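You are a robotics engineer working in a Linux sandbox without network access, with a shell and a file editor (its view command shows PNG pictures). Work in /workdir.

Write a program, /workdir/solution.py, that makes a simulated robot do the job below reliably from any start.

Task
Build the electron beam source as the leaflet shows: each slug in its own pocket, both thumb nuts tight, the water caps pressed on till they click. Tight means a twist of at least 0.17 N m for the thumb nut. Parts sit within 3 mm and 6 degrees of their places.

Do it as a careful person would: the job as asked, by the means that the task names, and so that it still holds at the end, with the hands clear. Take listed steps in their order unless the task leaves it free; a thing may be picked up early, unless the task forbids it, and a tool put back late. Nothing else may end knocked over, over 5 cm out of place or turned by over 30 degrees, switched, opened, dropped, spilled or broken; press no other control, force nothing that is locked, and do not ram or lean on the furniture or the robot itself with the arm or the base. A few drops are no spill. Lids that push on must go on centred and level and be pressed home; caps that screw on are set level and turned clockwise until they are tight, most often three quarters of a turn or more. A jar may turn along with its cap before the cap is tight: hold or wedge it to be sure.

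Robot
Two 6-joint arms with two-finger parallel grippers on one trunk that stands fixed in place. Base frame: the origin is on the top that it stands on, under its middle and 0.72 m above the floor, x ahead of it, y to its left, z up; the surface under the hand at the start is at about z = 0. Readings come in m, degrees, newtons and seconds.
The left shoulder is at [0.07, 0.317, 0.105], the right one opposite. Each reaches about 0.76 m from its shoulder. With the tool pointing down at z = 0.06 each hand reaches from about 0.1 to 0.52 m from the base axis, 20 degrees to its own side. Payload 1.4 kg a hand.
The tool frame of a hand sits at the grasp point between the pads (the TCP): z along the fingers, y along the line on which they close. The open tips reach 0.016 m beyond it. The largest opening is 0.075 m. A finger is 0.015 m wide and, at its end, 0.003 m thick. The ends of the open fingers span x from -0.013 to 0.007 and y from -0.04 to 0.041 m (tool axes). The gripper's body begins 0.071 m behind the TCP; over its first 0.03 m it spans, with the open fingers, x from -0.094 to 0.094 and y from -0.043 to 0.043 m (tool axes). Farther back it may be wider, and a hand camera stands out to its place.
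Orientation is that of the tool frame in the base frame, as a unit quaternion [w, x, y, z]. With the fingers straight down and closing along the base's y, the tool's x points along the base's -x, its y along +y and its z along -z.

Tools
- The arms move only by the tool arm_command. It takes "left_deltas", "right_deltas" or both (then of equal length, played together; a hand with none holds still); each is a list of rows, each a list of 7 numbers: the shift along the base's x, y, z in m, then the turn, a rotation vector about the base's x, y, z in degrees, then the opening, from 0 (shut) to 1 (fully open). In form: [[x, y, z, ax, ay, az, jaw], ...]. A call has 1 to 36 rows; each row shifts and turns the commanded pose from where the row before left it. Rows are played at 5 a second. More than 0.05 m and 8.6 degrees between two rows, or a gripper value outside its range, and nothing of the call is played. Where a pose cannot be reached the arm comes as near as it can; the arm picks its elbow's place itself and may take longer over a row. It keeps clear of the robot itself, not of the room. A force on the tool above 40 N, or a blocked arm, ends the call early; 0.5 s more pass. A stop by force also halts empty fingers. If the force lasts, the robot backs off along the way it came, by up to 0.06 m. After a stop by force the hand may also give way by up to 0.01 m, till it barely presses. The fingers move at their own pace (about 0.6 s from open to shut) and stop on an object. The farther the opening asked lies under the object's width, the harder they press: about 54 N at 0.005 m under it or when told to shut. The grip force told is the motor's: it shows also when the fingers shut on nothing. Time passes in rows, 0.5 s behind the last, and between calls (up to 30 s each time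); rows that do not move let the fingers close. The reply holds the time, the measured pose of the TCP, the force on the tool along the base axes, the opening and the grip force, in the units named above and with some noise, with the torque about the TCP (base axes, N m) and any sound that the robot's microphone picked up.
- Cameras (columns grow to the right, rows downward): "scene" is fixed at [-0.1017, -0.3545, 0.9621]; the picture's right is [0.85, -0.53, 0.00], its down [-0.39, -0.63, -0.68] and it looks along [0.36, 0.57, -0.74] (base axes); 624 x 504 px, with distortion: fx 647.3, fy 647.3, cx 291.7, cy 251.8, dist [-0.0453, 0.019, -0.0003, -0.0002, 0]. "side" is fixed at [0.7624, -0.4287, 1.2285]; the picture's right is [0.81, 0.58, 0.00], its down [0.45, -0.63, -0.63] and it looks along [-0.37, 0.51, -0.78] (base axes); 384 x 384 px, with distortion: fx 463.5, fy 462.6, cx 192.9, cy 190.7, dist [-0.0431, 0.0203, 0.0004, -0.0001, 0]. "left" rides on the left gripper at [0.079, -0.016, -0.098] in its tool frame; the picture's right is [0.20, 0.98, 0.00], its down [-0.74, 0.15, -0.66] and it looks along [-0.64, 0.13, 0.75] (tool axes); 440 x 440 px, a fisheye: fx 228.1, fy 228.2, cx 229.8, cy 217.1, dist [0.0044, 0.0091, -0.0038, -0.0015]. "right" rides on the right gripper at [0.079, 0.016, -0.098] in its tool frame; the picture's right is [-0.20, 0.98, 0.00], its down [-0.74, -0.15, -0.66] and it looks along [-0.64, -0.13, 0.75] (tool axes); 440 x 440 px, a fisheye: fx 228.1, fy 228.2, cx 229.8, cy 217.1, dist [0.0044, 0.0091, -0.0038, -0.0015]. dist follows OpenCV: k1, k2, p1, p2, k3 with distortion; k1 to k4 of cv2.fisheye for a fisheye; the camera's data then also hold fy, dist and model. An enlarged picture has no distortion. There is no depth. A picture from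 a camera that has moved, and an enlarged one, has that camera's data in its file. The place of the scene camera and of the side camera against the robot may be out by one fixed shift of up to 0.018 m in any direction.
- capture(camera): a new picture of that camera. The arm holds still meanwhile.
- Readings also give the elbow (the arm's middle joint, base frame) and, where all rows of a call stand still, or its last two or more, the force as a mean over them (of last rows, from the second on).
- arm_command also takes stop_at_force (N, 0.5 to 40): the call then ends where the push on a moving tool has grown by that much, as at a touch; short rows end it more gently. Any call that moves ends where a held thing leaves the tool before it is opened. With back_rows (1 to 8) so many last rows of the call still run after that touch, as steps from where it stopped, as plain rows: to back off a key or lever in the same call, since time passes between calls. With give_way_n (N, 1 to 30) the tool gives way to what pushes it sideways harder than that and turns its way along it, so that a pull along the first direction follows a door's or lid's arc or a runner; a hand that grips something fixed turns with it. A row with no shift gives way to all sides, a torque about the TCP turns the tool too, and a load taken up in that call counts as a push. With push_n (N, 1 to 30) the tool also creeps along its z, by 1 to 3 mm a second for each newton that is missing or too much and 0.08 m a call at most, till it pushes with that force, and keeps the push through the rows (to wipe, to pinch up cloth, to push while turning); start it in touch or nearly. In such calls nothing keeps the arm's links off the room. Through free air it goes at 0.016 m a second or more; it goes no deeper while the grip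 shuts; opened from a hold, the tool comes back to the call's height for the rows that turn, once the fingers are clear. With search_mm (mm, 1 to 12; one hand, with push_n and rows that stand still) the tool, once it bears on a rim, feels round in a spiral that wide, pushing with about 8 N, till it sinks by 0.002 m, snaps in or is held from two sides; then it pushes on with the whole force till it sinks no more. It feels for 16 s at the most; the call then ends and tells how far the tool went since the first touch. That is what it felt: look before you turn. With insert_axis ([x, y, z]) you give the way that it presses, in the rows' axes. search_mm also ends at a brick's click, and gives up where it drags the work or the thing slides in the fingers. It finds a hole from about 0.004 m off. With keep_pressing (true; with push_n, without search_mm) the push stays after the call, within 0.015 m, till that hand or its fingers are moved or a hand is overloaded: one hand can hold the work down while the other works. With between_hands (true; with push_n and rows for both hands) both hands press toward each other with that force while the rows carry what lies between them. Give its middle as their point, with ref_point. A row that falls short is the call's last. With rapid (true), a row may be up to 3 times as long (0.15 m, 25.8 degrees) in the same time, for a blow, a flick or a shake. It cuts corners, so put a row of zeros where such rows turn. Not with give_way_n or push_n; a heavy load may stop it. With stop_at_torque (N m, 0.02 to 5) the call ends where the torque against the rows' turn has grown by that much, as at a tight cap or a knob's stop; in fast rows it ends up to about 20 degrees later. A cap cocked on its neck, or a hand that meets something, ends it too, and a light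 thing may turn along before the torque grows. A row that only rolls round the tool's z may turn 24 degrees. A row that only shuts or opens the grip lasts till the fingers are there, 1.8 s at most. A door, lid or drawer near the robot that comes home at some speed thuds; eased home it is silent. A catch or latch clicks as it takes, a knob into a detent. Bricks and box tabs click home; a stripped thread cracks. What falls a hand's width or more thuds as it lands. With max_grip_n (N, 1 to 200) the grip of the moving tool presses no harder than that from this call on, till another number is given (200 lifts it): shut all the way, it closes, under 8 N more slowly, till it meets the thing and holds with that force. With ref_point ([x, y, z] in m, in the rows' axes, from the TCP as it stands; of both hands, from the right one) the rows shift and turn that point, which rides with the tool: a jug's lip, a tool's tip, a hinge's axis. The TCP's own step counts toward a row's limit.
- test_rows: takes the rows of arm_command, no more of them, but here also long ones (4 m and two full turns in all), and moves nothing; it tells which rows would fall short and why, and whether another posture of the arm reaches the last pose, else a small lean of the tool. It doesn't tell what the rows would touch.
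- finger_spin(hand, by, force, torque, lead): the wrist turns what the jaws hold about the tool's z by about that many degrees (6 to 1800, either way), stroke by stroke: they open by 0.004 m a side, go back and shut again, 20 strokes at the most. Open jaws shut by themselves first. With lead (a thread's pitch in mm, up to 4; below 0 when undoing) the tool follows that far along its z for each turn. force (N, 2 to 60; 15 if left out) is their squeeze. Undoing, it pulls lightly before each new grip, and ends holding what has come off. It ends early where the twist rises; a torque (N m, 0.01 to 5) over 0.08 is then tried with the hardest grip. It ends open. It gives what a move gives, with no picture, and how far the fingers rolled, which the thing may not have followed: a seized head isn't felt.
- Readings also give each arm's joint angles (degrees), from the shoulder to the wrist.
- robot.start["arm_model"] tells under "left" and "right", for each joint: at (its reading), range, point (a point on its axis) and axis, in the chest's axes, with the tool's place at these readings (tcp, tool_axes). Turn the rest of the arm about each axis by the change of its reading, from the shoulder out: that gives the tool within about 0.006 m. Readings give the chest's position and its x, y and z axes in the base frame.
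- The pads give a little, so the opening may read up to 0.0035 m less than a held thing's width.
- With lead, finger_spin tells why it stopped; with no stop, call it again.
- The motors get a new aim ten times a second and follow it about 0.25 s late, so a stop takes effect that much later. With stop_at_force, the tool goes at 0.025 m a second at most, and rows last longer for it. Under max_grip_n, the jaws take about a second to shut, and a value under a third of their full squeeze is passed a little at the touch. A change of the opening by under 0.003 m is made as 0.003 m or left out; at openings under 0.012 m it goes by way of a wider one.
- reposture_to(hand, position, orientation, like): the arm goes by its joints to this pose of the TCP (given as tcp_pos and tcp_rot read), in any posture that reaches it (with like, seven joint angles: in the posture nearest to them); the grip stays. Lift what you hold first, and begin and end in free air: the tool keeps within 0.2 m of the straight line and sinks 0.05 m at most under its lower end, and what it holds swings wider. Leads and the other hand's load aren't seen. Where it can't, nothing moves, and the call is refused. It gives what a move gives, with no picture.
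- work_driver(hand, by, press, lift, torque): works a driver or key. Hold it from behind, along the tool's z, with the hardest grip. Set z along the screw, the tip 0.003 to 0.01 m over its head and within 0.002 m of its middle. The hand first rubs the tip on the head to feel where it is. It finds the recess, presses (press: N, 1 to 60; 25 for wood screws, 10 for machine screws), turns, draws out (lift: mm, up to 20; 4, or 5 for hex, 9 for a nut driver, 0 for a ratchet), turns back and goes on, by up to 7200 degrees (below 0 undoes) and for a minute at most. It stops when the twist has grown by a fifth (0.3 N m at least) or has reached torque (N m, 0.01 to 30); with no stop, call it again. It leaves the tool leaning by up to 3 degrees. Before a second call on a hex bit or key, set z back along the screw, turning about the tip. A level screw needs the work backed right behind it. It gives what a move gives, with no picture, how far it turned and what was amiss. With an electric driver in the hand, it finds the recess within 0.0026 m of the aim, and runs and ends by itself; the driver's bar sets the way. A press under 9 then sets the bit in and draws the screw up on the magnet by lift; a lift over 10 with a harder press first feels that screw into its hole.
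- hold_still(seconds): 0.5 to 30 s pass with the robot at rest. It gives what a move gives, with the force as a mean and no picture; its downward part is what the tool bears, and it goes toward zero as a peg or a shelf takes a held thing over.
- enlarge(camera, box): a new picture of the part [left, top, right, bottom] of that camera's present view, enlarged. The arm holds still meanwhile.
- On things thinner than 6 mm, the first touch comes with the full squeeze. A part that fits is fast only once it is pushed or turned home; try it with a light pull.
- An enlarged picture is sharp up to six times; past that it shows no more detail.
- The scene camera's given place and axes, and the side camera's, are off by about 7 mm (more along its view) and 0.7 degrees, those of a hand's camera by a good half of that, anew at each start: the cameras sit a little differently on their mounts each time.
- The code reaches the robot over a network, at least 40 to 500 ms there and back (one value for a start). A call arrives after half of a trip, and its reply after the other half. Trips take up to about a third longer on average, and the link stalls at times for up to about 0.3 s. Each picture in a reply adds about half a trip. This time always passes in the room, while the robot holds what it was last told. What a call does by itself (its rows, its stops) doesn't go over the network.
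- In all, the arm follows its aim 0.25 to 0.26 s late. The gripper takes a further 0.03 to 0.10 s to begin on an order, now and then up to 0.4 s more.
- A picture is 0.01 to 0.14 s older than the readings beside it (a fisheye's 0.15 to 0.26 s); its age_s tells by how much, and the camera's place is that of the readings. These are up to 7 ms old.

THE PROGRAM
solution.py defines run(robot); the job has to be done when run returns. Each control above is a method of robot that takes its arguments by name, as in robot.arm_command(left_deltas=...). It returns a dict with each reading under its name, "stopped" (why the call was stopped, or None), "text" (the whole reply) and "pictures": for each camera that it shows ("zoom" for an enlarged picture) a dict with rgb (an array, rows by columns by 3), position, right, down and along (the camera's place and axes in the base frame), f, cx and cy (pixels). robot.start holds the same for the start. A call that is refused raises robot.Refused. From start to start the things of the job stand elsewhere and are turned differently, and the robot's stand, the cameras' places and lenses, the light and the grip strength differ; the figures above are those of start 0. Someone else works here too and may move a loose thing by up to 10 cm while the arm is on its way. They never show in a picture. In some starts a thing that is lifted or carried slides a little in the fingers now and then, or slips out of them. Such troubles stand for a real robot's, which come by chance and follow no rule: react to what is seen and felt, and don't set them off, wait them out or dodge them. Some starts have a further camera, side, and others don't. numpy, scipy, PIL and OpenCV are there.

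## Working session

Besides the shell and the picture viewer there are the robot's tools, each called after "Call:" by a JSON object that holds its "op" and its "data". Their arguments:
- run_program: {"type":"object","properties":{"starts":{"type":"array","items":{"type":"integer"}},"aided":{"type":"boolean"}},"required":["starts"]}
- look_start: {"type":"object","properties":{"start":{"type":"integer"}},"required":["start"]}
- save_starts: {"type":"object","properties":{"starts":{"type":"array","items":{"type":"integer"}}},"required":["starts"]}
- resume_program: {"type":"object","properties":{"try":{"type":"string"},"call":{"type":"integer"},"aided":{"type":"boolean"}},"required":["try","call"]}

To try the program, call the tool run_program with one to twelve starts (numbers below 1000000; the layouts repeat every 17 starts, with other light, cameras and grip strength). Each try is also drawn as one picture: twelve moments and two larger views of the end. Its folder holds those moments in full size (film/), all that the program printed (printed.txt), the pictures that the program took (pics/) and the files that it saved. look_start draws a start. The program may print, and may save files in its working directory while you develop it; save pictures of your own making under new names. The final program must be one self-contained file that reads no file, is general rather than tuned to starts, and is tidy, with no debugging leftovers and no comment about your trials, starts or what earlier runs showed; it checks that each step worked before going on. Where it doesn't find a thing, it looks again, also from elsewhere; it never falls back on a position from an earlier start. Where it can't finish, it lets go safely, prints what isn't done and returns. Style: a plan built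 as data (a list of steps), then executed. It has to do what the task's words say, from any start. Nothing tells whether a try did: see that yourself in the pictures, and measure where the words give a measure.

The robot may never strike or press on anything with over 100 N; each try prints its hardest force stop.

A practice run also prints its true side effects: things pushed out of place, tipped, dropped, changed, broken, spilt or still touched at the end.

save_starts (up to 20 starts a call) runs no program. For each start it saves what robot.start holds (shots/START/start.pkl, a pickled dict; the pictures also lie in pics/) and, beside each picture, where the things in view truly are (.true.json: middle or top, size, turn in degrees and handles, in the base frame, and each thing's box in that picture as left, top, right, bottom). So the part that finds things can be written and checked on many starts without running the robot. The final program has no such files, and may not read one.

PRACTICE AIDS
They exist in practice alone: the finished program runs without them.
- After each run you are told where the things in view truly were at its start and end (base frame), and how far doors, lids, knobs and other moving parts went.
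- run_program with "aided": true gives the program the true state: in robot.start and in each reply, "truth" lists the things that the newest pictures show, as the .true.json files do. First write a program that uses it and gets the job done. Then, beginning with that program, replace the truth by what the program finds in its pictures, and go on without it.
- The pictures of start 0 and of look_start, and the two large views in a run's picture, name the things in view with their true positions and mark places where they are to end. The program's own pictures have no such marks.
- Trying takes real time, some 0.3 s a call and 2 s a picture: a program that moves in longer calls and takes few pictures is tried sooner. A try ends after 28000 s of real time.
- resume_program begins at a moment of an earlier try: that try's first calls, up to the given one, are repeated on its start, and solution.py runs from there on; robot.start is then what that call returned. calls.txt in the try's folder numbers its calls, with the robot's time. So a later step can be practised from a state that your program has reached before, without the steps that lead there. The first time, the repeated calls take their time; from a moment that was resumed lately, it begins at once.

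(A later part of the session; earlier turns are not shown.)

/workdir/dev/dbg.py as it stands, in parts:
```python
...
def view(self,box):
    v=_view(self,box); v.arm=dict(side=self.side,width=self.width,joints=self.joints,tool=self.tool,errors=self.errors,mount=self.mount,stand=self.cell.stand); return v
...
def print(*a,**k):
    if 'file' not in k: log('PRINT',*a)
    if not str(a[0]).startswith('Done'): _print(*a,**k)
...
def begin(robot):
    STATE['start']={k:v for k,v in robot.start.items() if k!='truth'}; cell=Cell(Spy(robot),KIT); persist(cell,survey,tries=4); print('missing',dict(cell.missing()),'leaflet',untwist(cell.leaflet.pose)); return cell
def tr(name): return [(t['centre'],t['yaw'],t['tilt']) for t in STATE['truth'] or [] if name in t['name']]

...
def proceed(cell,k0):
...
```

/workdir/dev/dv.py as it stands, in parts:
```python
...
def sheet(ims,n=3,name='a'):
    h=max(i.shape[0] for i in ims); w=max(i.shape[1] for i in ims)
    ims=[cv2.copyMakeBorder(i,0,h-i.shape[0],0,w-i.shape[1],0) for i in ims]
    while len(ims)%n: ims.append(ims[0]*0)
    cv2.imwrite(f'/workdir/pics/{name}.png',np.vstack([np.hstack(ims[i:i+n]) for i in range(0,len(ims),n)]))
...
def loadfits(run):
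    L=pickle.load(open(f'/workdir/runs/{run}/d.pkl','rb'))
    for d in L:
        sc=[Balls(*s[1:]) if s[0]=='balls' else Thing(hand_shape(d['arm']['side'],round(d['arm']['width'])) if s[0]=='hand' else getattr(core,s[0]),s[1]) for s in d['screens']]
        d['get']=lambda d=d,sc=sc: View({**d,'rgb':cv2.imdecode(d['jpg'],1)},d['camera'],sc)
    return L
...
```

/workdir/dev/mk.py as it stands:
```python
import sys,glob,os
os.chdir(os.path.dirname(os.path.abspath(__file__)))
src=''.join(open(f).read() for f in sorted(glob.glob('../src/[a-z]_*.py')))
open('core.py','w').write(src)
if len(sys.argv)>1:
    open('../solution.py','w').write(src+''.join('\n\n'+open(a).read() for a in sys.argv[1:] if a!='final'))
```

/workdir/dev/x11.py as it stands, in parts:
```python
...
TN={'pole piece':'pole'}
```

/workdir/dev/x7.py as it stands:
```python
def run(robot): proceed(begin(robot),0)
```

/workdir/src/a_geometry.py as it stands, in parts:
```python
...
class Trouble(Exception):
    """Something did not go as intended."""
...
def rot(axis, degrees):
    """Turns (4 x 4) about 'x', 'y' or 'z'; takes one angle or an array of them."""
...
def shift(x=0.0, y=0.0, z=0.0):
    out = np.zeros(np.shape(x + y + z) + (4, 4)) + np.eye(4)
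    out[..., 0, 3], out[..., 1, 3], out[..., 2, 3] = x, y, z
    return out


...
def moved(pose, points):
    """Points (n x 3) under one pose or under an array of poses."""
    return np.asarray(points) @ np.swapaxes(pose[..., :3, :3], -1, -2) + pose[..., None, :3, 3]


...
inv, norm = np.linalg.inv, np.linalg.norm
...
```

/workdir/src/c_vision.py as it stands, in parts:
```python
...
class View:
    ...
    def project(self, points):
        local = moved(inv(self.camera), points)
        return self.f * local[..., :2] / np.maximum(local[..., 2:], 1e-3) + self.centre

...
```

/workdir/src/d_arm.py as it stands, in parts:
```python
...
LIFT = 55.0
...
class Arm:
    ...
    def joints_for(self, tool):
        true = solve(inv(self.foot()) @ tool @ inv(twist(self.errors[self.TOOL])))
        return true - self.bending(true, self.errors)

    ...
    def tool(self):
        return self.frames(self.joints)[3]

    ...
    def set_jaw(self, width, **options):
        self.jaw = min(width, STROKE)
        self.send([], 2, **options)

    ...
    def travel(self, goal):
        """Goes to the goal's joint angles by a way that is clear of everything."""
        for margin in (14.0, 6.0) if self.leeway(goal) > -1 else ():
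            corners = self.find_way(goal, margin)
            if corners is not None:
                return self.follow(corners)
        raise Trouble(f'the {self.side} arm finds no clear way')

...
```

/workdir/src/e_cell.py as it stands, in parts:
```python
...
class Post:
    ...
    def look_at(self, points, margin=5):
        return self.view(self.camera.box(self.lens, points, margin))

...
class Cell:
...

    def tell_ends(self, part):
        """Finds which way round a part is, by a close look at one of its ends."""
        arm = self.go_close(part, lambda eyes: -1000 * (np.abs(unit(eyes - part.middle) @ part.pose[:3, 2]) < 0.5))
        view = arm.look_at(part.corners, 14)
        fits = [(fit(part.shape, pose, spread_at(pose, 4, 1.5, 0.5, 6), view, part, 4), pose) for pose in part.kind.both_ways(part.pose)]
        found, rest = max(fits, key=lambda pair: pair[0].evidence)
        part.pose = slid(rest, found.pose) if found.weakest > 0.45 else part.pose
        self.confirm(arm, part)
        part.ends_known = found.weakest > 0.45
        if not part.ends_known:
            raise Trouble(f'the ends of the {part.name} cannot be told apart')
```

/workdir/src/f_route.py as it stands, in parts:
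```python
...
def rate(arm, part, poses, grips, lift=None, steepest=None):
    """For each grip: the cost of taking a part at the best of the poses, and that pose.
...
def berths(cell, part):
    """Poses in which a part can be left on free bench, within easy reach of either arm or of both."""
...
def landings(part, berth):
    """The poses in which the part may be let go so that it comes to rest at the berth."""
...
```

```bash
cd /workdir/dev; cat x11.py x12.py; sed -n '1,136p' ../src/b_models.py; cd ../runs; grep -h -B1 "LOST" 02[27]*/log.txt 03[34]*/log.txt | grep -v "^--" | cut -c1-130
```

```text
import glob,re
_take=take; DROPS={}
def take(leg):
    _take(leg); arm=leg.arm; name=leg.part.kind.name
    if DROPS.get(name):
        want,dx,dy=(list(DROPS[name].pop(0))+[0,0])[:3]; things=arm.cell.obstacles(arm); best=None
        for a in sorted(np.arange(-want,want+1,5),key=lambda a:-abs(a)):
            for up in (0,25,50):
                T=shift(dx,dy,up)@arm.tool@shift(z=11)@rot('y',a)@shift(z=-11); j=arm.joints_for(T)
                if best is None and arm.leeway(j)>2 and arm.clearance(j[None],things)[0]>12: best=j,a,up
        if best is None: return
        arm.travel(best[0]); arm.set_jaw(arm.width+25); robot=arm.robot; robot.hold_still(seconds=2); arm.view(arm.tiles[0])
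        print('DROPPED',leg.part.name,best[1:],(arm.tool@arm.held)[:3,3],[(np.round(np.array(c)*1000),y,t) for c,y,t in tr(TN.get(name,name)) if t>5]); raise Trouble('test drop')
TN={'pole piece':'pole'}
def run(robot):
    DROPS.update({'nut':[(70,),(0,),(90,)],'cap':[(0,),(30,),(0,)]})
    cell=load_state(robot,'/workdir/runs/031_start5/state_853.pkl'); proceed(cell,13)
# ------------------------------------------------------------------------------- the kit's shapes

POCKETS = {(a, b): (15.0 + 25 * a, 25.0 * b) for a in (1, -1) for b in (1, -1)}
STUDS = {side: (-93.0, 26.0 * side) for side in (1, -1)}
NIPPLES = {side: (100.0, 35.0 * side) for side in (1, -1)}
THREAD = 1.0    # the pitch of the M6 studs
TIGHT = 0.17    # N m, for a thumb nut
SLOTS = {side: (15.0, 85.0 * side) for side in (1, -1)}


def loop(xs, ys, z):
    return [(xs[i], ys[j], z) for i, j in ((0, 0), (1, 0), (1, 1), (0, 1), (0, 0))]


def ring(x, y, z, radius, count=12):
    return [(x + radius * np.cos(a), y + radius * np.sin(a), z) for a in np.linspace(0, 2 * np.pi, count + 1)]


def plate_shape():
    pieces = [block([-118.8, 118.8], [-104.4, 104.4], [0, 11.9], None),
              Lines(loop([-118.8, 118.8], [-104.4, 104.4], 11.9), pitch=4),
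              Lathe([(0, 42), (59.8, 42), (59.8, 12)], 15, 0, 3)]
    for (a, b), (x, y) in POCKETS.items():
        pieces += [Lathe([(0, 42.5), (14.55, 42.5), (16.9, 51.65), (21.5, 51.65), (22.4, 42.2)], x, y, 2.5),
                   Lathe([(0, 14), (4.3, 14), (4.3, 12)], 107 * a, 92.1 * b, 3)]
    for x, y in STUDS.values():
        pieces.append(Lathe([(0, 55.9), (1.8, 55.9), (2.9, 54.9), (2.9, 12)], x, y, 2))
    for x, y in NIPPLES.values():
        pieces += [Lathe([(0, 56.9), (3.8, 56.9), (4.85, 55.7), (4.85, 39.8), (8.4, 39.8), (8.4, 36)], x, y, 2),
                   Lathe([(0, 36), (9, 36), (9, 12)], x, y, None)]
    for x, y in SLOTS.values():
        pieces += [block([x - 49.5, x + 49.5], [y - 8.45, y + 8.45], [12, 26.5], 4),
                   Lines(*[[(x - 45, y + side, 26.5), (x + 45, y + side, 26.5)] for side in (5.9, -5.9)], pitch=4)]
    return Shape(*pieces)


PLATE = plate_shape()
PLATE_MARKS = np.vstack([grid(np.linspace(-119, 119, 7), np.linspace(-104, 104, 6), [12]), grid([-40, 70], [-50, 50], [52])])
LINER = Shape(Lathe([(0, 3.9), (12, 3.9), (15.48, 17), (18.57, 17), (14.1, 0), (0, 0)]))
SLUG = Shape(Lathe([(0, 24.1), (10.03, 24.1), (11.04, 23), (11.04, 0.5), (0, 0.5)], pitch=1.2))
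INSULATOR = Shape(Lathe([(3.43, 0), (3.43, 17), (4.45, 18.1), (8.06, 18.1), (8.06, 0), (3.43, 0)], pitch=1))
NUT = Shape(Lathe([(3.35, 2.8), (3.35, 13), (12.6, 13), (12.6, 2.8), (3.35, 2.8)], pitch=1.2),
            Lathe([(6, 2.8), (6, 0), (3.35, 0)], pitch=1.2))
CAP = Shape(Dome(8.83, 22.15, 1.7, 6.3, 18))
CROSS = Shape(block([-50, 50], [-1.5, 1.5], [0, 26]), block([-1.5, 1.5], [-50, 50], [0, 26]),
              Lathe([(0, 52), (6, 52), (7, 51), (7, 0)]))
EMITTER = Shape(block([-40, 40], [-10.85, 10.85], [0, 13.9]),
                Lines(ring(26, 0, 14, 3.8), ring(-26, 0, 14, 3.8), loop([-11, 11], [-6, 6], 14.2)))
POLE = Shape(Hull([(x, y, z) for y in (-4, 4) for x, z in ((-45, 0), (-45, 66), (-21.5, 66), (45, 36), (45, 0))]))
RACK = Shape(block([-56, 56], [-55, 55], [-10, 4.7], None), Lines(loop([-56, 56], [-55, 55], 4.7), pitch=3),
             *[block([-49.5, 49.5], [y - 8.3, y + 8.3], [5, 19.5], None) for y in (35, -35)],
             *[Lathe([(0, 8), (4, 8), (4, 5)], x, 0, 2) for x in (45, -45)])
RACK_SLOTS = [rot('z', turn) @ shift(0, 35, 5) for turn in (0, 180)]
SLOT_LEANS = [shift(z=7.7) @ rot('x', lean) @ shift(z=-7) for lean in (10, -10)]    # of a pole piece that has fallen in
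FULL_RACK = Shape(*RACK.pieces, *[Hull(moved(slot, POLE.corners), 3) for slot in RACK_SLOTS])


@dataclass(frozen=True, eq=False)
class Kind:
    """A sort of part. Its frame lies under its middle; the fingers take it across its y."""
    name: str
    shape: Shape
    width: float           # between the fingers
    tips: float            # how high over its foot the fingertips stay
    colours: tuple = ()    # bare metal has none of its own
    repeat: int = 0        # the turn about its z after which it looks the same; 0 if it is round
    spins: tuple = (0,)    # the turns about its z at which the fingers may take it
    grip_x: float = 0.0    # where along it they take hold
    lies: float = 90.0     # the tilt at which it lies on its side
    two_ended: bool = False    # its ends differ, but only a close look tells which is which

    def span(self, hold):
        """Its width between the fingers, for a pose of the tool in its frame."""
        return self.shape.high[2] if abs(hold[2, 1]) > 0.7 else self.width

    def grounded(self, poses):
        """The poses, raised or lowered till it just touches the bench."""
        return shift(z=-moved(poses, self.shape.points)[..., 2].min(-1)) @ poses

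    def resting(self, turn):
        """Its pose on the bench when it has been turned over like that."""
        return self.grounded(turn @ shift(*-self.shape.middle))

    def falls(self):
        """The poses in which it may rest on the bench if it is not upright."""
        if self.shape is POLE:
            return [self.resting(turn) for turn in (rot('y', 90), rot('x', 90), rot('x', -90))]
        return [] if self.repeat else [self.resting(rot('y', lean)) for lean in (self.lies, 180)]

    def settled(self, pose):
        """The pose in which it comes to rest on the bench when it is let go in this one."""
        if self.repeat:
            return pose
        lean = min((0, self.lies, 180), key=lambda lean: abs(lean - tilt(pose)))
        return shift(*Thing(self.shape, pose).middle[:2]) @ rot('z', heading(pose[:, 2])) @ self.resting(rot('y', lean))

    def both_ways(self, pose):
        """The pose, and the one that fills the same room end for end."""
        return pose, pose @ shift(z=self.shape.high[2]) @ rot('y', 180)


KINDS = {kind.name: kind for kind in (
    Kind('liner', LINER, 37, 11.0, ('black',), lies=75.3),
    Kind('slug', SLUG, 22, 16.0, ('green', 'yellow', 'orange', 'white')),
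    Kind('cross', CROSS, 14, 34.0, repeat=90, spins=(0, 15, 30, 45, 60, 75)),
    Kind('pole piece', POLE, 8, 36.0, repeat=360, spins=(0, 180), grip_x=-6.0),
    Kind('insulator', INSULATOR, 16, 5.0, ('white',)),
    Kind('emitter', EMITTER, 22, 3.0, repeat=180),
    Kind('nut', NUT, 25, 3.5, ('yellow',), two_ended=True),
    Kind('cap', CAP, 17.5, 8.0, ('red', 'blue'), two_ended=True))}
RACK_OF_POLES = Kind('pole piece', FULL_RACK, 0, 0, repeat=180)
HUES = {'red': 0, 'orange': 20, 'yellow': 50, 'green': 130, 'blue': 225}


def colour_among(colours, hue, saturation, brightness):
    """The name of the colour, if it is one of those given."""
    if 'black' in colours:
        return 'black' if brightness < 0.35 else None
    if saturation < 0.33:
        return 'white' if 'white' in colours and brightness > 0.3 else None
    miss, name = min([(abs((hue - HUES[name] + 180) % 360 - 180), name) for name in colours if name in HUES], default=(180, None))
    return name if miss < 35 and (name != 'blue' or saturation > 0.5) else None


class Part(Thing):
    """One of the kit's parts, where it was last seen."""

    def __init__(self, kind, pose, colour):
        super().__init__(kind.shape, pose)
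        self.kind, self.colour, self.seated = kind, colour, False
        self.ends_known = not kind.two_ended or tilt(pose) < 45
        self.name = f'{colour} {kind.name}' if len(kind.colours) > 1 else kind.name
        self.points = kind.shape.points[::1 + len(kind.shape.points) // 70]


# -------------------------------------------------------------------------------------- the bench
[398 t643] PRINT pole piece: the right arm was stopped: stopped in row 6 (right hand): the held thing left the tool; the commanded
[398 t643] PRINT LOST pole piece [-116.7  -77.3   72.8]
[661 t1150] PRINT Trouble: the right arm was stopped: stopped in row 12 (right hand): the held thing left the tool; the commanded 
[661 t1150] PRINT LOST nut [ -38.4 -236.    55.8]
[673 t1125] PRINT Trouble: the left arm was stopped: stopped in row 6 (left hand): the held thing left the tool; the commanded pos
[673 t1125] PRINT LOST nut [ -37.6 -346.5   53.6]
[339 t513] PRINT Trouble: the left arm did not get there: stopped in row 6 (left hand): the held thing left the tool; the commande
[339 t513] PRINT LOST cross [  5.4 152.5  52.6]
[819 t1346] PRINT Trouble: the right arm did not get there: stopped in row 6 (right hand): the held thing left the tool; the comma
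[819 t1346] PRINT LOST nut [-206.6 -332.1   56.5]
[838 t1375] PRINT Trouble: the right arm did not get there: stopped in row 11 (right hand): the held thing left the tool; the comm
[838 t1375] PRINT LOST nut [-121.6 -295.5   77.6]
[310 t474] PRINT Trouble: the right arm did not get there: stopped in row 9 (right hand): the held thing left the tool; the comman
[310 t474] PRINT LOST orange slug [-50.3  77.5  79.4]
```

```bash
cd /workdir/dev; cat > x13.py <<'E'
_take2=take
def take(leg):
    _take2(leg); arm=leg.arm; part=leg.part; name=part.kind.name
    if FAR.get(name):
        up,roll=FAR[name].pop(0); grip=inv(arm.held)
        options=[rate(arm,part,landings(part,b),grip[None],LIFT) for b in berths(arm.cell,part)]
        pose=min(options,key=lambda o:o[0][0])[1][0]
        arm.travel(arm.joints_for(shift(z=up)@pose@grip@rot('x',roll))); arm.set_jaw(arm.width+25); arm.robot.hold_still(seconds=2); arm.view(arm.tiles[0])
        print('DROPPED',part.name,(arm.tool@arm.held)[:3,3],[(np.round(np.array(c)*1000),y,t) for c,y,t in tr(TN.get(name,name)) if t>5]); raise Trouble('test drop')
FAR={}
def final_truth(cell):
    seen={}
    for pts in ([(100,35,50)],[(100,-35,50)],[(-93,0,40)],[(15,0,50)],[(15,85,50)],[(15,-85,50)]):
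        for post in cell.posts:
            post.look_at(np.array(pts,float))
            for t in STATE['truth'] or []: seen[(t['name'],tuple(np.round(t['centre'],2)))]=t
    print('TILTS',[(t['name'].split()[-1],t['tilt']) for t in seen.values() if t['tilt']>1],len(seen),[(t['name'],t['centre']) for t in seen.values() if 'cap' in t['name']])
def run(robot):
    k=int(robot.start['pictures']['scene']['f']*1000)%2
    DROPS.update([{'nut':[(70,),(0,),(90,)],'cap':[(0,),(30,)]},{'nut':[(40,),(60,)],'cap':[(40,),(0,),(0,)]}][k])
    FAR.update([{'pole piece':[(60,8)],'emitter':[(70,10)]},{'pole piece':[(50,-15)],'emitter':[(60,25)]}][k])
    cell=begin(robot); proceed(cell,0); final_truth(cell)
E
python mk.py dbg.py x7.py x11.py x13.py
```

```text
(no output)
```

Call:
{"op": "run_program", "data": {"starts": [64,65,66,67], "aided": true}}

```text
start 64: the program ran to its end; ended at 2427 s after 1201 calls; force stops 0; side effects: none; picture: runs/035_start64/film.png
truly, at the start (base frame, m): crucible liner middle [0.132, -0.22, 0.009], turned -68.0 degrees; copper slug middle [0.141, 0.222, 0.012], turned 171.0 degrees; crucible liner middle [0.306, 0.291, 0.009], turned -124.0 degrees; alumina slug middle [0.124, 0.07, 0.012], turned -77.0 degrees; crucible liner middle [0.258, 0.083, 0.009], turned -154.0 degrees; nitride slug middle [0.094, 0.146, 0.012], turned 88.0 degrees; crucible liner middle [0.46, 0.207, 0.009], turned 161.0 degrees; chromia slug middle [0.237, 0.217, 0.012], turned 20.0 degrees; divider cross middle [0.405, 0.075, 0.026], turned -119.0 degrees; pole piece middle [0.405, -0.255, 0.038], turned -90.0 degrees; pole piece middle [0.405, -0.325, 0.038], turned 90.0 degrees; ceramic insulator middle [0.506, -0.373, 0.009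], turned -39.0 degrees; ceramic insulator middle [0.333, -0.244, 0.009], turned -175.0 degrees; emitter block middle [0.29, -0.403, 0.007], turned 163.0 degrees; thumb nut middle [0.228, -0.217, 0.007], turned 100.0 degrees; thumb nut middle [0.441, -0.19, 0.007], turned -134.0 degrees
truly, at the end (base frame, m): crucible liner middle [0.285, -0.051, 0.052], turned 85.0 degrees; copper slug middle [0.286, -0.05, 0.059], turned -157.0 degrees; crucible liner middle [0.334, -0.05, 0.052], turned 71.0 degrees; alumina slug middle [0.284, -0.1, 0.059], turned -100.0 degrees; crucible liner middle [0.335, -0.1, 0.052], turned 175.0 degrees; nitride slug middle [0.335, -0.1, 0.059], turned -55.0 degrees; crucible liner middle [0.285, -0.099, 0.052], turned 121.0 degrees; chromia slug middle [0.333, -0.05, 0.059], turned -113.0 degrees; divider cross middle [0.309, -0.074, 0.068], turned -180.0 degrees; pole piece middle [0.31, 0.01, 0.045], turned -90.0 degrees; pole piece middle [0.31, -0.16, 0.045], turned -90.0 degrees; ceramic insulator middle [0.202, -0.101, 0.021], turned -9.0 degrees; ceramic insulator middle [0.202, -0.049, 0.021], turned -76.0 degrees; emitter block middle [0.201, -0.075, 0.037], turned -90.0 degrees; thumb nut middle [0.202, -0.049, 0.051], turned 113.0 degrees; thumb nut middle [0.199, -0.105, 0.057], turned 3.0 degrees
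missing {} leaflet [230.1  -8.    0.    0.    0.    2.6]
Trouble: the right arm did not get there: row 1 (row 1: the arm would meet the robot's body; short by 0.009 m and 1.0 degrees)
Trouble: the yellow slug is not where it was
DROPPED pole piece [-181.3  138.4   60.4] []
Trouble: test drop
LOST pole piece [-181.3  138.4   60.4]
DROPPED emitter [ -56.5 -356.2   71.6] [(array([ 221., -458.,    7.]), 134.0, 180)]
Trouble: test drop
LOST emitter [ -56.5 -356.2   71.6]
DROPPED nut (np.int64(50), 50) [ 147.7 -118.1  105.1] [(array([ 517., -324.,    7.]), -108.0, 180)]
Trouble: test drop
LOST nut [ 147.7 -118.1  105.1]
DROPPED nut (np.int64(0), 0) [ -68.6 -143.    54.1] [(array([ 517., -324.,    7.]), -108.0, 180)]
Trouble: test drop
LOST nut [ -68.6 -143.    54.1]
DROPPED nut (np.int64(65), 25) [ -70.6 -137.5   84.1] [(array([ 517., -324.,    7.]), -108.0, 180)]
Trouble: test drop
LOST nut [ -70.6 -137.5   84.1]
Trouble: the nut sits 3 mm and 0 degrees off
Trouble: the nut sits 3 mm and 0 degrees off
Trouble: the nut sits 4 mm and 0 degrees off
Trouble: the nut does not show at its place
Trouble: no nut is found
Trouble: no nut is found
gave up at 16 place the nut at x -93, y -26 mm on the plate
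cpu 194 calls 1189
TILTS [('block', 180), ('nut', 137)] 16 []

start 65: the program ran to its end; ended at 1452 s after 894 calls; force stops 0; side effects: none; picture: runs/035_start65/film.png
truly, at the start (base frame, m): crucible liner middle [0.575, 0.561, 0.009], turned 6.0 degrees; copper slug middle [0.331, 0.72, 0.012], turned 158.0 degrees; crucible liner middle [0.399, 0.598, 0.009], turned 153.0 degrees; alumina slug middle [0.562, 0.626, 0.012], turned 161.0 degrees; crucible liner middle [0.203, 0.677, 0.009], turned -175.0 degrees; nitride slug middle [0.276, 0.621, 0.012], turned 151.0 degrees; crucible liner middle [0.196, 0.433, 0.009], turned 126.0 degrees; chromia slug middle [0.377, 0.685, 0.012], turned -46.0 degrees; divider cross middle [0.374, 0.477, 0.026], turned 22.0 degrees; pole piece middle [0.455, 0.145, 0.038], turned -90.0 degrees; pole piece middle [0.455, 0.075, 0.038], turned 90.0 degrees; ceramic insulator middle [0.128, 0.182, 0.009], turned 148.0 degrees; ceramic insulator middle [0.582, 0.027, 0.009], turned -163.0 degrees; emitter block middle [0.097, 0.061, 0.007], turned -109.0 degrees; thumb nut middle [0.327, 0.009, 0.007], turned -129.0 degrees; thumb nut middle [0.311, 0.169, 0.007], turned -103.0 degrees
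truly, at the end (base frame, m): 
op
LOST pole piece [-125.1  257.7   60. ]
Trouble: the left arm did not get there: stopped in row 6 (left hand): the held thing left the tool; the commanded pose is now the measured one
LOST pole piece [ 111.5 -250.    59.3]
DROPPED emitter [-189.5 -416.    73. ] [(array([174., -93.,   7.]), -132.0, 180)]
Trouble: test drop
LOST emitter [-189.5 -416.    73. ]
Trouble: the left arm did not get there: stopped in row 4 (left hand): the held thing left the tool; the commanded pose is now the measured one
LOST nut [  -3.5 -331.8   45.1]
Trouble: the left arm did not get there: stopped in row 6 (left hand): the held thing left the tool; the commanded pose is now the measured one
LOST nut [ -33.7 -156.2   53.2]
DROPPED nut (np.int64(0), 0) [ -31.7 -156.4   54.2] [(array([448., -33.,   7.]), -112.0, 180)]
Trouble: test drop
LOST nut [ -31.7 -156.4   54.2]
DROPPED nut (np.int64(-60), 50) [ -30.5 -163.   106.6] [(array([448., -33.,   7.]), -112.0, 180), (array([354.,  42.,  13.]), -161.0, 90)]
Trouble: test drop
LOST nut [ -30.5 -163.   106.6]
Trouble: the nut sits 3 mm and 0 degrees off
Trouble: the nut sits 3 mm and 0 degrees off
Trouble: the nut sits 3 mm and 0 degrees off
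Trouble: the left arm did not get there: stopped in row 4 (left hand): the held thing left the tool; the commanded pose is now the measured one
LOST nut [-92.4  27.8  86.7]
Trouble: the left arm did not get there: stopped in row 4 (left hand): the held thing left the tool; the commanded pose is now the measured one
LOST nut [-93.2  24.7  87.5]
Trouble: the left arm did not get there: stopped in row 4 (left hand): the held thing left the tool; the commanded pose is now the measured one
LOST nut [-92.9  23.6  85.7]
Trouble: the left arm did not get there: stopped in row 4 (left hand): the held thing left the tool; the commanded pose is now the measured one
LOST nut [-95.2  27.5  87.6]
Trouble: the left arm did not get there: stopped in row 4 (left hand): the held thing left the tool; the commanded pose is now the measured one
LOST nut [-93.9  28.1  87. ]
Trouble: the left arm did not get there: stopped in row 4 (left hand): the held thing left the tool; the commanded pose is now the measured one
LOST nut [-91.6  26.   84.8]
Trouble: the left arm did not get there: stopped in row 4 (left hand): the held thing left the tool; the commanded pose is now the measured one
gave up at 14 place the nut at x -93, y 26 mm on the plate
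cpu 112 calls 882
TILTS [('block', 180), ('nut', 180), ('nut', 90)] 16 []

start 66: the program ran to its end; ended at 1924 s after 1299 calls; force stops 0; side effects: none; picture: runs/035_start66/film.png
truly, at the start (base frame, m): crucible liner middle [0.509, 0.411, 0.009], turned 78.0 degrees; copper slug middle [0.058, 0.099, 0.012], turned 33.0 degrees; crucible liner middle [0.176, -0.05, 0.009], turned -87.0 degrees; alumina slug middle [0.381, 0.344, 0.012], turned -77.0 degrees; crucible liner middle [0.277, 0.341, 0.009], turned 109.0 degrees; nitride slug middle [0.133, 0.403, 0.012], turned -151.0 degrees; crucible liner middle [0.487, 0.114, 0.009], turned -107.0 degrees; chromia slug middle [0.439, 0.334, 0.012], turned 110.0 degrees; divider cross middle [0.352, 0.176, 0.026], turned -55.0 degrees; pole piece middle [0.455, -0.155, 0.038], turned -90.0 degrees; pole piece middle [0.455, -0.225, 0.038], turned 90.0 degrees; ceramic insulator middle [0.506, -0.298, 0.009], turned 122.0 degrees; ceramic insulator middle [0.183, -0.225, 0.009], turned -136.0 degrees; emitter block middle [0.372, -0.363, 0.007], turned 177.0 degrees; thumb nut middle [0.349, -0.3, 0.007], turned -64.0 degrees; thumb nut middle [0.142, -0.308, 0.007], turned -13.0 degrees
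truly, at the end (base frame, m): crucible liner middle [0.336, 0.05, 0.052], turned -56.0 degrees; copper slug middle [0.336, 0.051, 0.059], turned -72.0 degrees; crucible liner middle [0.384, 0.05, 0.052], turned -39.0 degrees; alumina slug middle [0.333, 0.001, 0.059], turned -135.0 degrees; crucible liner middle [0.334, 0.001, 0.051], turned 46.0 degrees; nitride slug middle [0.384, 0.0, 0.059], turned -75.0 degrees; crucible liner middle [0.384, 0.0, 0.052], turned -137.0 degrees; chromia slug middle [0.384, 0.05, 0.059], turned 68.0 degrees; divider cross middle [0.36, 0.024, 0.068], turned -90.0 degrees; pole piece middle [0.36, -0.06, 0.045], turned -90.0 degrees; pole piece middle [0.36, 0.11, 0.045], turned -90.0 degrees; ceramic insulator middle [0.252, 0.051, 0.021], turned -178.0 degrees; ceramic insulator middle [0.252, -0.001, 0.021], turned -43.0 degrees; emitter block middle [0.251, 0.025, 0.037], turned 90.0 degrees; thumb nut middle [0.252, 0.051, 0.051], turned 164.0 degrees; thumb nut middle [0.252, -0.001, 0.051], turned -140.0 degrees
missing {} leaflet [194.6 105.2   0.    0.    0.   -2.9]
DROPPED pole piece [-225.    79.1   64.8] [(array([155., 101.,   4.]), -160.0, 90)]
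Trouble: test drop
LOST pole piece [-225.    79.1   64.8]
DROPPED emitter [-218.9 -115.9   73.6] [(array([126., -90.,  78.]), -120.0, 10)]
Trouble: test drop
LOST emitter [-218.9 -115.9   73.6]
DROPPED nut (np.int64(-70), 50) [   7.6 -324.5  106.3] []
Trouble: test drop
LOST nut [   7.6 -324.5  106.3]
DROPPED nut (np.int64(0), 0) [  14.2 -324.2   54.1] []
Trouble: test drop
LOST nut [  14.2 -324.2   54.1]
DROPPED nut (np.int64(-75), 50) [  21.9 -329.8  108.9] [(array([ 280., -277.,    7.]), -168.0, 180)]
Trouble: test drop
LOST nut [  21.9 -329.8  108.9]
Trouble: the nut sits 2 mm and 0 degrees off
DROPPED blue cap (np.int64(0), 0) [-140.6  130.2   61.7] []
Trouble: test drop
LOST blue cap [-140.6  130.2   61.7]
DROPPED blue cap (np.int64(30), 0) [-137.   137.1   59. ] []
Trouble: test drop
LOST blue cap [-137.   137.1   59. ]
Trouble: the blue cap does not click
all done
cpu 164 calls 1293
TILTS [('liner', 2), ('slug', 2), ('block', 180), ('nut', 180)] 16 []

start 67: the program ran to its end; ended at 2577 s after 1375 calls; force stops 0; side effects: none; picture: runs/035_start67/film.png
truly, at the start (base frame, m): crucible liner middle [0.202, -0.073, 0.009], turned -67.0 degrees; copper slug middle [0.49, 0.38, 0.012], turned -113.0 degrees; crucible liner middle [0.241, 0.344, 0.009], turned 103.0 degrees; alumina slug middle [0.29, 0.288, 0.012], turned -123.0 degrees; crucible liner middle [0.139, 0.102, 0.009], turned 4.0 degrees; nitride slug middle [0.438, 0.262, 0.012], turned 74.0 degrees; crucible liner middle [0.148, 0.181, 0.009], turned 43.0 degrees; chromia slug middle [0.169, 0.369, 0.012], turned 49.0 degrees; divider cross middle [0.488, 0.156, 0.026], turned 65.0 degrees; pole piece middle [0.455, -0.155, 0.038], turned -90.0 degrees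; pole piece middle [0.455, -0.225, 0.038], turned 90.0 degrees; ceramic insulator middle [0.355, -0.187, 0.009], turned 64.0 degrees; ceramic insulator middle [0.581, -0.274, 0.009], turned 72.0 degrees; emitter block middle [0.281, -0.203, 0.007], turned -132.0 degrees; thumb nut middle [0.479, -0.346, 0.007], turned 17.0 degrees; thumb nut middle [0.207, -0.234, 0.007], turned -118.0 degrees
truly, at the end (base frame, m): crucible liner middle [0.385, -0.001, 0.052], turned -63.0 degrees; copper slug middle [0.334, 0.05, 0.059], turned -166.0 degrees; crucible liner middle [0.335, 0.001, 0.052], turned 131.0 degrees; alumina slug middle [0.335, 0.001, 0.059], turned -64.0 degrees; crucible liner middle [0.385, 0.051, 0.051], turned 113.0 degrees; nitride slug middle [0.385, 0.001, 0.059], turned 33.0 degrees; crucible liner middle [0.335, 0.049, 0.052], turned 37.0 degrees; chromia slug middle [0.384, 0.051, 0.059], turned 178.0 degrees; divider cross middle [0.359, 0.024, 0.068], turned 0.0 degrees; pole piece middle [0.36, -0.06, 0.045], turned -90.0 degrees; pole piece middle [0.36, 0.11, 0.045], turned -90.0 degrees; ceramic insulator middle [0.252, 0.051, 0.021], turned -165.0 degrees; ceramic insulator middle [0.252, -0.001, 0.021], turned 134.0 degrees; emitter block middle [0.252, 0.026, 0.037], turned -90.0 degrees; thumb nut middle [0.102, 0.336, 0.012], turned 104.0 degrees; thumb nut middle [0.252, 0.051, 0.051], turned 21.0 degrees
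missing {} leaflet [226.6  -0.9   0.    0.    0.    0. ]
DROPPED pole piece [  38.7 -356.9   57.5] [(array([ 415., -366.,    4.]), 117.0, 90)]
Trouble: test drop
LOST pole piece [  38.7 -356.9   57.5]
DROPPED emitter [ -36.5 -209.6   63.2] [(array([ 309., -181.,   68.]), -150.0, 23)]
Trouble: test drop
LOST emitter [ -36.5 -209.6   63.2]
DROPPED nut (np.int64(-40), 0) [ 129.6 -375.3   56.8] [(array([ 477., -427.,    7.]), -17.0, 180)]
Trouble: test drop
LOST nut [ 129.6 -375.3   56.8]
DROPPED nut (np.int64(-60), 25) [ 137.5 -456.9   75.6] [(array([ 488., -432.,    7.]), -14.0, 180)]
Trouble: test drop
LOST nut [ 137.5 -456.9   75.6]
Trouble: the nut does not show at its place
Trouble: the nut is not where it was
Trouble: no nut is found
Trouble: no nut is found
Trouble: no nut is found
gave up at 16 place the nut at x -93, y -26 mm on the plate
cpu 301 calls 1363
TILTS [('block', 180), ('nut', 90)] 16 []
```

```bash
cd /workdir/dev; ls -la ../runs/035*/d.pkl; grep -h "tell_ends" ../runs/035_start6[4567]/log.txt | cut -c1-130; cat > t38.py <<'E'
from dv import *
ds=[]
for s in (64,65,66,67):
    L=[d for d in loadfits(f'035_start{s}') if d['who']=='tell_ends' and d['shape']=='NUT']
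    ds+=L[::2]
ims=[]
for d in ds:
    v=d['get'](); c=v.project(moved(d['pose'],[(0,0,6)]))[0].astype(int); h=int(26*v.f/norm(v.eye-d['pose'][:3,3]))
    im=cv2.resize(cv2.getRectSubPix(np.ascontiguousarray(v.rgb[...,::-1]),(2*h,2*h),tuple(map(float,c))),(260,260),interpolation=cv2.INTER_CUBIC)
    cv2.putText(im,f"{d['n']} {[t['tilt'] for t in d['truth'] if 'nut' in t['name']]} {norm(v.eye-d['pose'][:3,3]):.0f}",(4,14),0,.5,(0,0,255),1); ims.append(im)
sheet(ims,6)
E
python t38.py
```

```text
-rw-r--r-- 1 agent agent 61242955 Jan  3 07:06 ../runs/035_start64/d.pkl
-rw-r--r-- 1 agent agent 61840752 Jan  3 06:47 ../runs/035_start65/d.pkl
-rw-r--r-- 1 agent agent 67397181 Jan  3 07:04 ../runs/035_start66/d.pkl
-rw-r--r-- 1 agent agent 54787920 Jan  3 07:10 ../runs/035_start67/d.pkl
[654 t1225]  fit tell_ends NUT 0.83 w0.82 sh1.00 e89 [ 1.  -2.2 -2.6 -0.7  0.3  4.5] at [ 221.8 -250.8   -2.6]
[654 t1225]  fit tell_ends NUT 0.64 w0.63 sh1.00 e53 [ 1.8 -2.2 -1.  -0.5  0.2 -0.2] at [ 222.6 -250.8   12. ]
[674 t1260]  fit tell_ends NUT 0.93 w0.89 sh1.00 e112 [ 2.2  0.4 -0.2 -0.5 -0.   5.1] at [ -66.9 -144.1   -0.2]
[674 t1260]  fit tell_ends NUT 0.63 w0.62 sh1.00 e50 [ 2.5 -0.1  1.6 -0.6  0.  -5.5] at [ -66.7 -144.6   14.6]
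[700 t1308]  fit tell_ends NUT 0.93 w0.89 sh1.00 e111 [ 1.5 -1.1 -0.4 -0.4  0.1  1.2] at [ -68.9 -138.4   -0.4]
[700 t1308]  fit tell_ends NUT 0.63 w0.63 sh1.00 e51 [ 1.8 -1.5  1.5 -0.4 -0.   0.8] at [ -68.7 -138.8   14.5]
[628 t1031]  fit tell_ends NUT 0.79 w0.76 sh1.00 e77 [ 1.   3.1 -5.2  0.7 -0.  -9.2] at [ 102.  -355.5   -5.2]
[628 t1031]  fit tell_ends NUT 0.63 w0.60 sh1.00 e49 [ 1.   3.5 -3.2  0.8 -0.4  0.8] at [ 102.1 -355.     9.8]
[649 t1071]  fit tell_ends NUT 0.92 w0.88 sh1.00 e110 [ 0.3 -0.4 -0.5 -0.2  0.1 -9.8] at [ -32.8 -157.    -0.5]
[649 t1071]  fit tell_ends NUT 0.62 w0.61 sh1.00 e45 [ 0.8 -0.5  1.9 -0.1  0.1 14.4] at [ -32.3 -157.1   14.9]
[669 t1100]  fit tell_ends NUT 0.88 w0.81 sh1.00 e99 [ 0.5 -0.9 -0.4 -0.3  0.1  5.1] at [ -30.1 -156.8   -0.4]
[669 t1100]  fit tell_ends NUT 0.64 w0.61 sh1.00 e54 [ 0.9 -1.3  1.8 -0.3  0.1 15. ] at [ -29.7 -157.2   14.8]
[690 t1132]  fit tell_ends NUT 0.93 w0.90 sh1.00 e111 [-1.2  1.1 -0.6 -0.2 -0.1 -0.4] at [  10.9 -290.9   11.9]
[690 t1132]  fit tell_ends NUT 0.64 w0.64 sh1.00 e55 [-1.9  3.7 -0.8 -0.1 -0.  -0.5] at [   6.1 -276.    11.8]
[606 t876]  fit tell_ends NUT 0.92 w0.88 sh1.00 e114 [-3.6  0.2 -1.8 -1.   0.6 -0.4] at [  11.7 -323.7   -1.8]
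[606 t876]  fit tell_ends NUT 0.63 w0.63 sh1.00 e52 [-3.3 -0.1 -0.1 -1.   0.5  0.2] at [  12.1 -324.    12.9]
[627 t903]  fit tell_ends NUT 0.88 w0.86 sh1.00 e103 [-0.1 -0.8 -1.6 -0.6  0.1 -3.8] at [  14.4 -326.4   -1.6]
[627 t903]  fit tell_ends NUT 0.60 w0.58 sh1.00 e40 [ 0.1 -1.2  0.2 -0.6  0.1  0.7] at [  14.6 -326.8   13.2]
[648 t929]  fit tell_ends NUT 0.80 w0.80 sh1.00 e79 [-8.2 -2.8 -4.7 -0.8  0.4  0.9] at [ -70.3 -302.6   -4.7]
[648 t929]  fit tell_ends NUT 0.63 w0.60 sh1.00 e52 [-7.9 -3.2 -3.  -0.8  0.2  1.1] at [ -69.9 -303.    10. ]
[1091 t1603]  fit tell_ends CAP 0.64 w0.56 sh1.00 e44 [ 0.3  2.5  2.3 -0.9  0.7  0.5] at [-151.9  115.4   11.1]
[1091 t1603]  fit tell_ends CAP 0.95 w0.94 sh1.00 e83 [-0.3  2.   1.9  0.3 -0.2 -0.4] at [-139.   132.4   10.7]
[1117 t1656]  fit tell_ends CAP 0.94 w0.94 sh1.00 e82 [ 0.9  2.3  2.3 -0.4  0.3  0.1] at [-134.1  139.2   11.1]
[1117 t1656]  fit tell_ends CAP 0.65 w0.56 sh1.00 e47 [ 1.5  2.9  2.6 -0.5  0.4  0.2] at [-146.8  122.1   11.4]
[1146 t1706]  fit tell_ends CAP 0.89 w0.87 sh1.00 e121 [-0.7  3.9  2.3 -0.2  0.2  0.9] at [-210.7   41.6   11.1]
[1146 t1706]  fit tell_ends CAP 0.88 w0.86 sh1.00 e69 [-1.5  3.4  1.9 -0.4  0.3  0.7] at [-198.1   58.8   10.7]
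[1231 t1827]  fit tell_ends CAP 0.91 w0.90 sh1.00 e128 [-3.2 -0.4 -1.4 -1.   0.4  0. ] at [ -84.9 -254.     7.4]
[1231 t1827]  fit tell_ends CAP 0.85 w0.80 sh1.00 e64 [-3.5 -1.2 -1.9 -1.   0.4 -0.1] at [ -76.2 -234.6    6.9]
[635 t972]  fit tell_ends NUT 0.75 w0.72 sh1.00 e66 [ 0.4 -5.6 -3.5 -0.9 -0.6  1.7] at [ 130.2 -457.2   -3.5]
[635 t972]  fit tell_ends NUT 0.56 w0.55 sh1.00 e23 [ 0.7 -5.6 -1.4 -0.9 -0.6  1.1] at [ 130.5 -457.3   11.6]
[658 t1003]  fit tell_ends NUT 0.75 w0.71 sh1.00 e65 [-3.5 -5.3 -3.7 -0.8 -0.6  0.3] at [ 141.6 -461.2   -3.7]
[658 t1003]  fit tell_ends NUT 0.55 w0.53 sh1.00 e18 [-3.1 -5.4 -1.6 -0.9 -0.7 -0.2] at [ 142.  -461.3   11.4]
[922 t1614]  fit tell_ends NUT 0.87 w0.86 sh1.00 e102 [-0.4 -2.6 -0.8 -0.6  0.6  9.5] at [ -93.1 -283.6   -0.8]
[922 t1614]  fit tell_ends NUT 0.61 w0.61 sh1.00 e44 [ 0.2 -2.1  1.  -0.7  0.3  9.5] at [ -92.5 -283.1   14. ]
```

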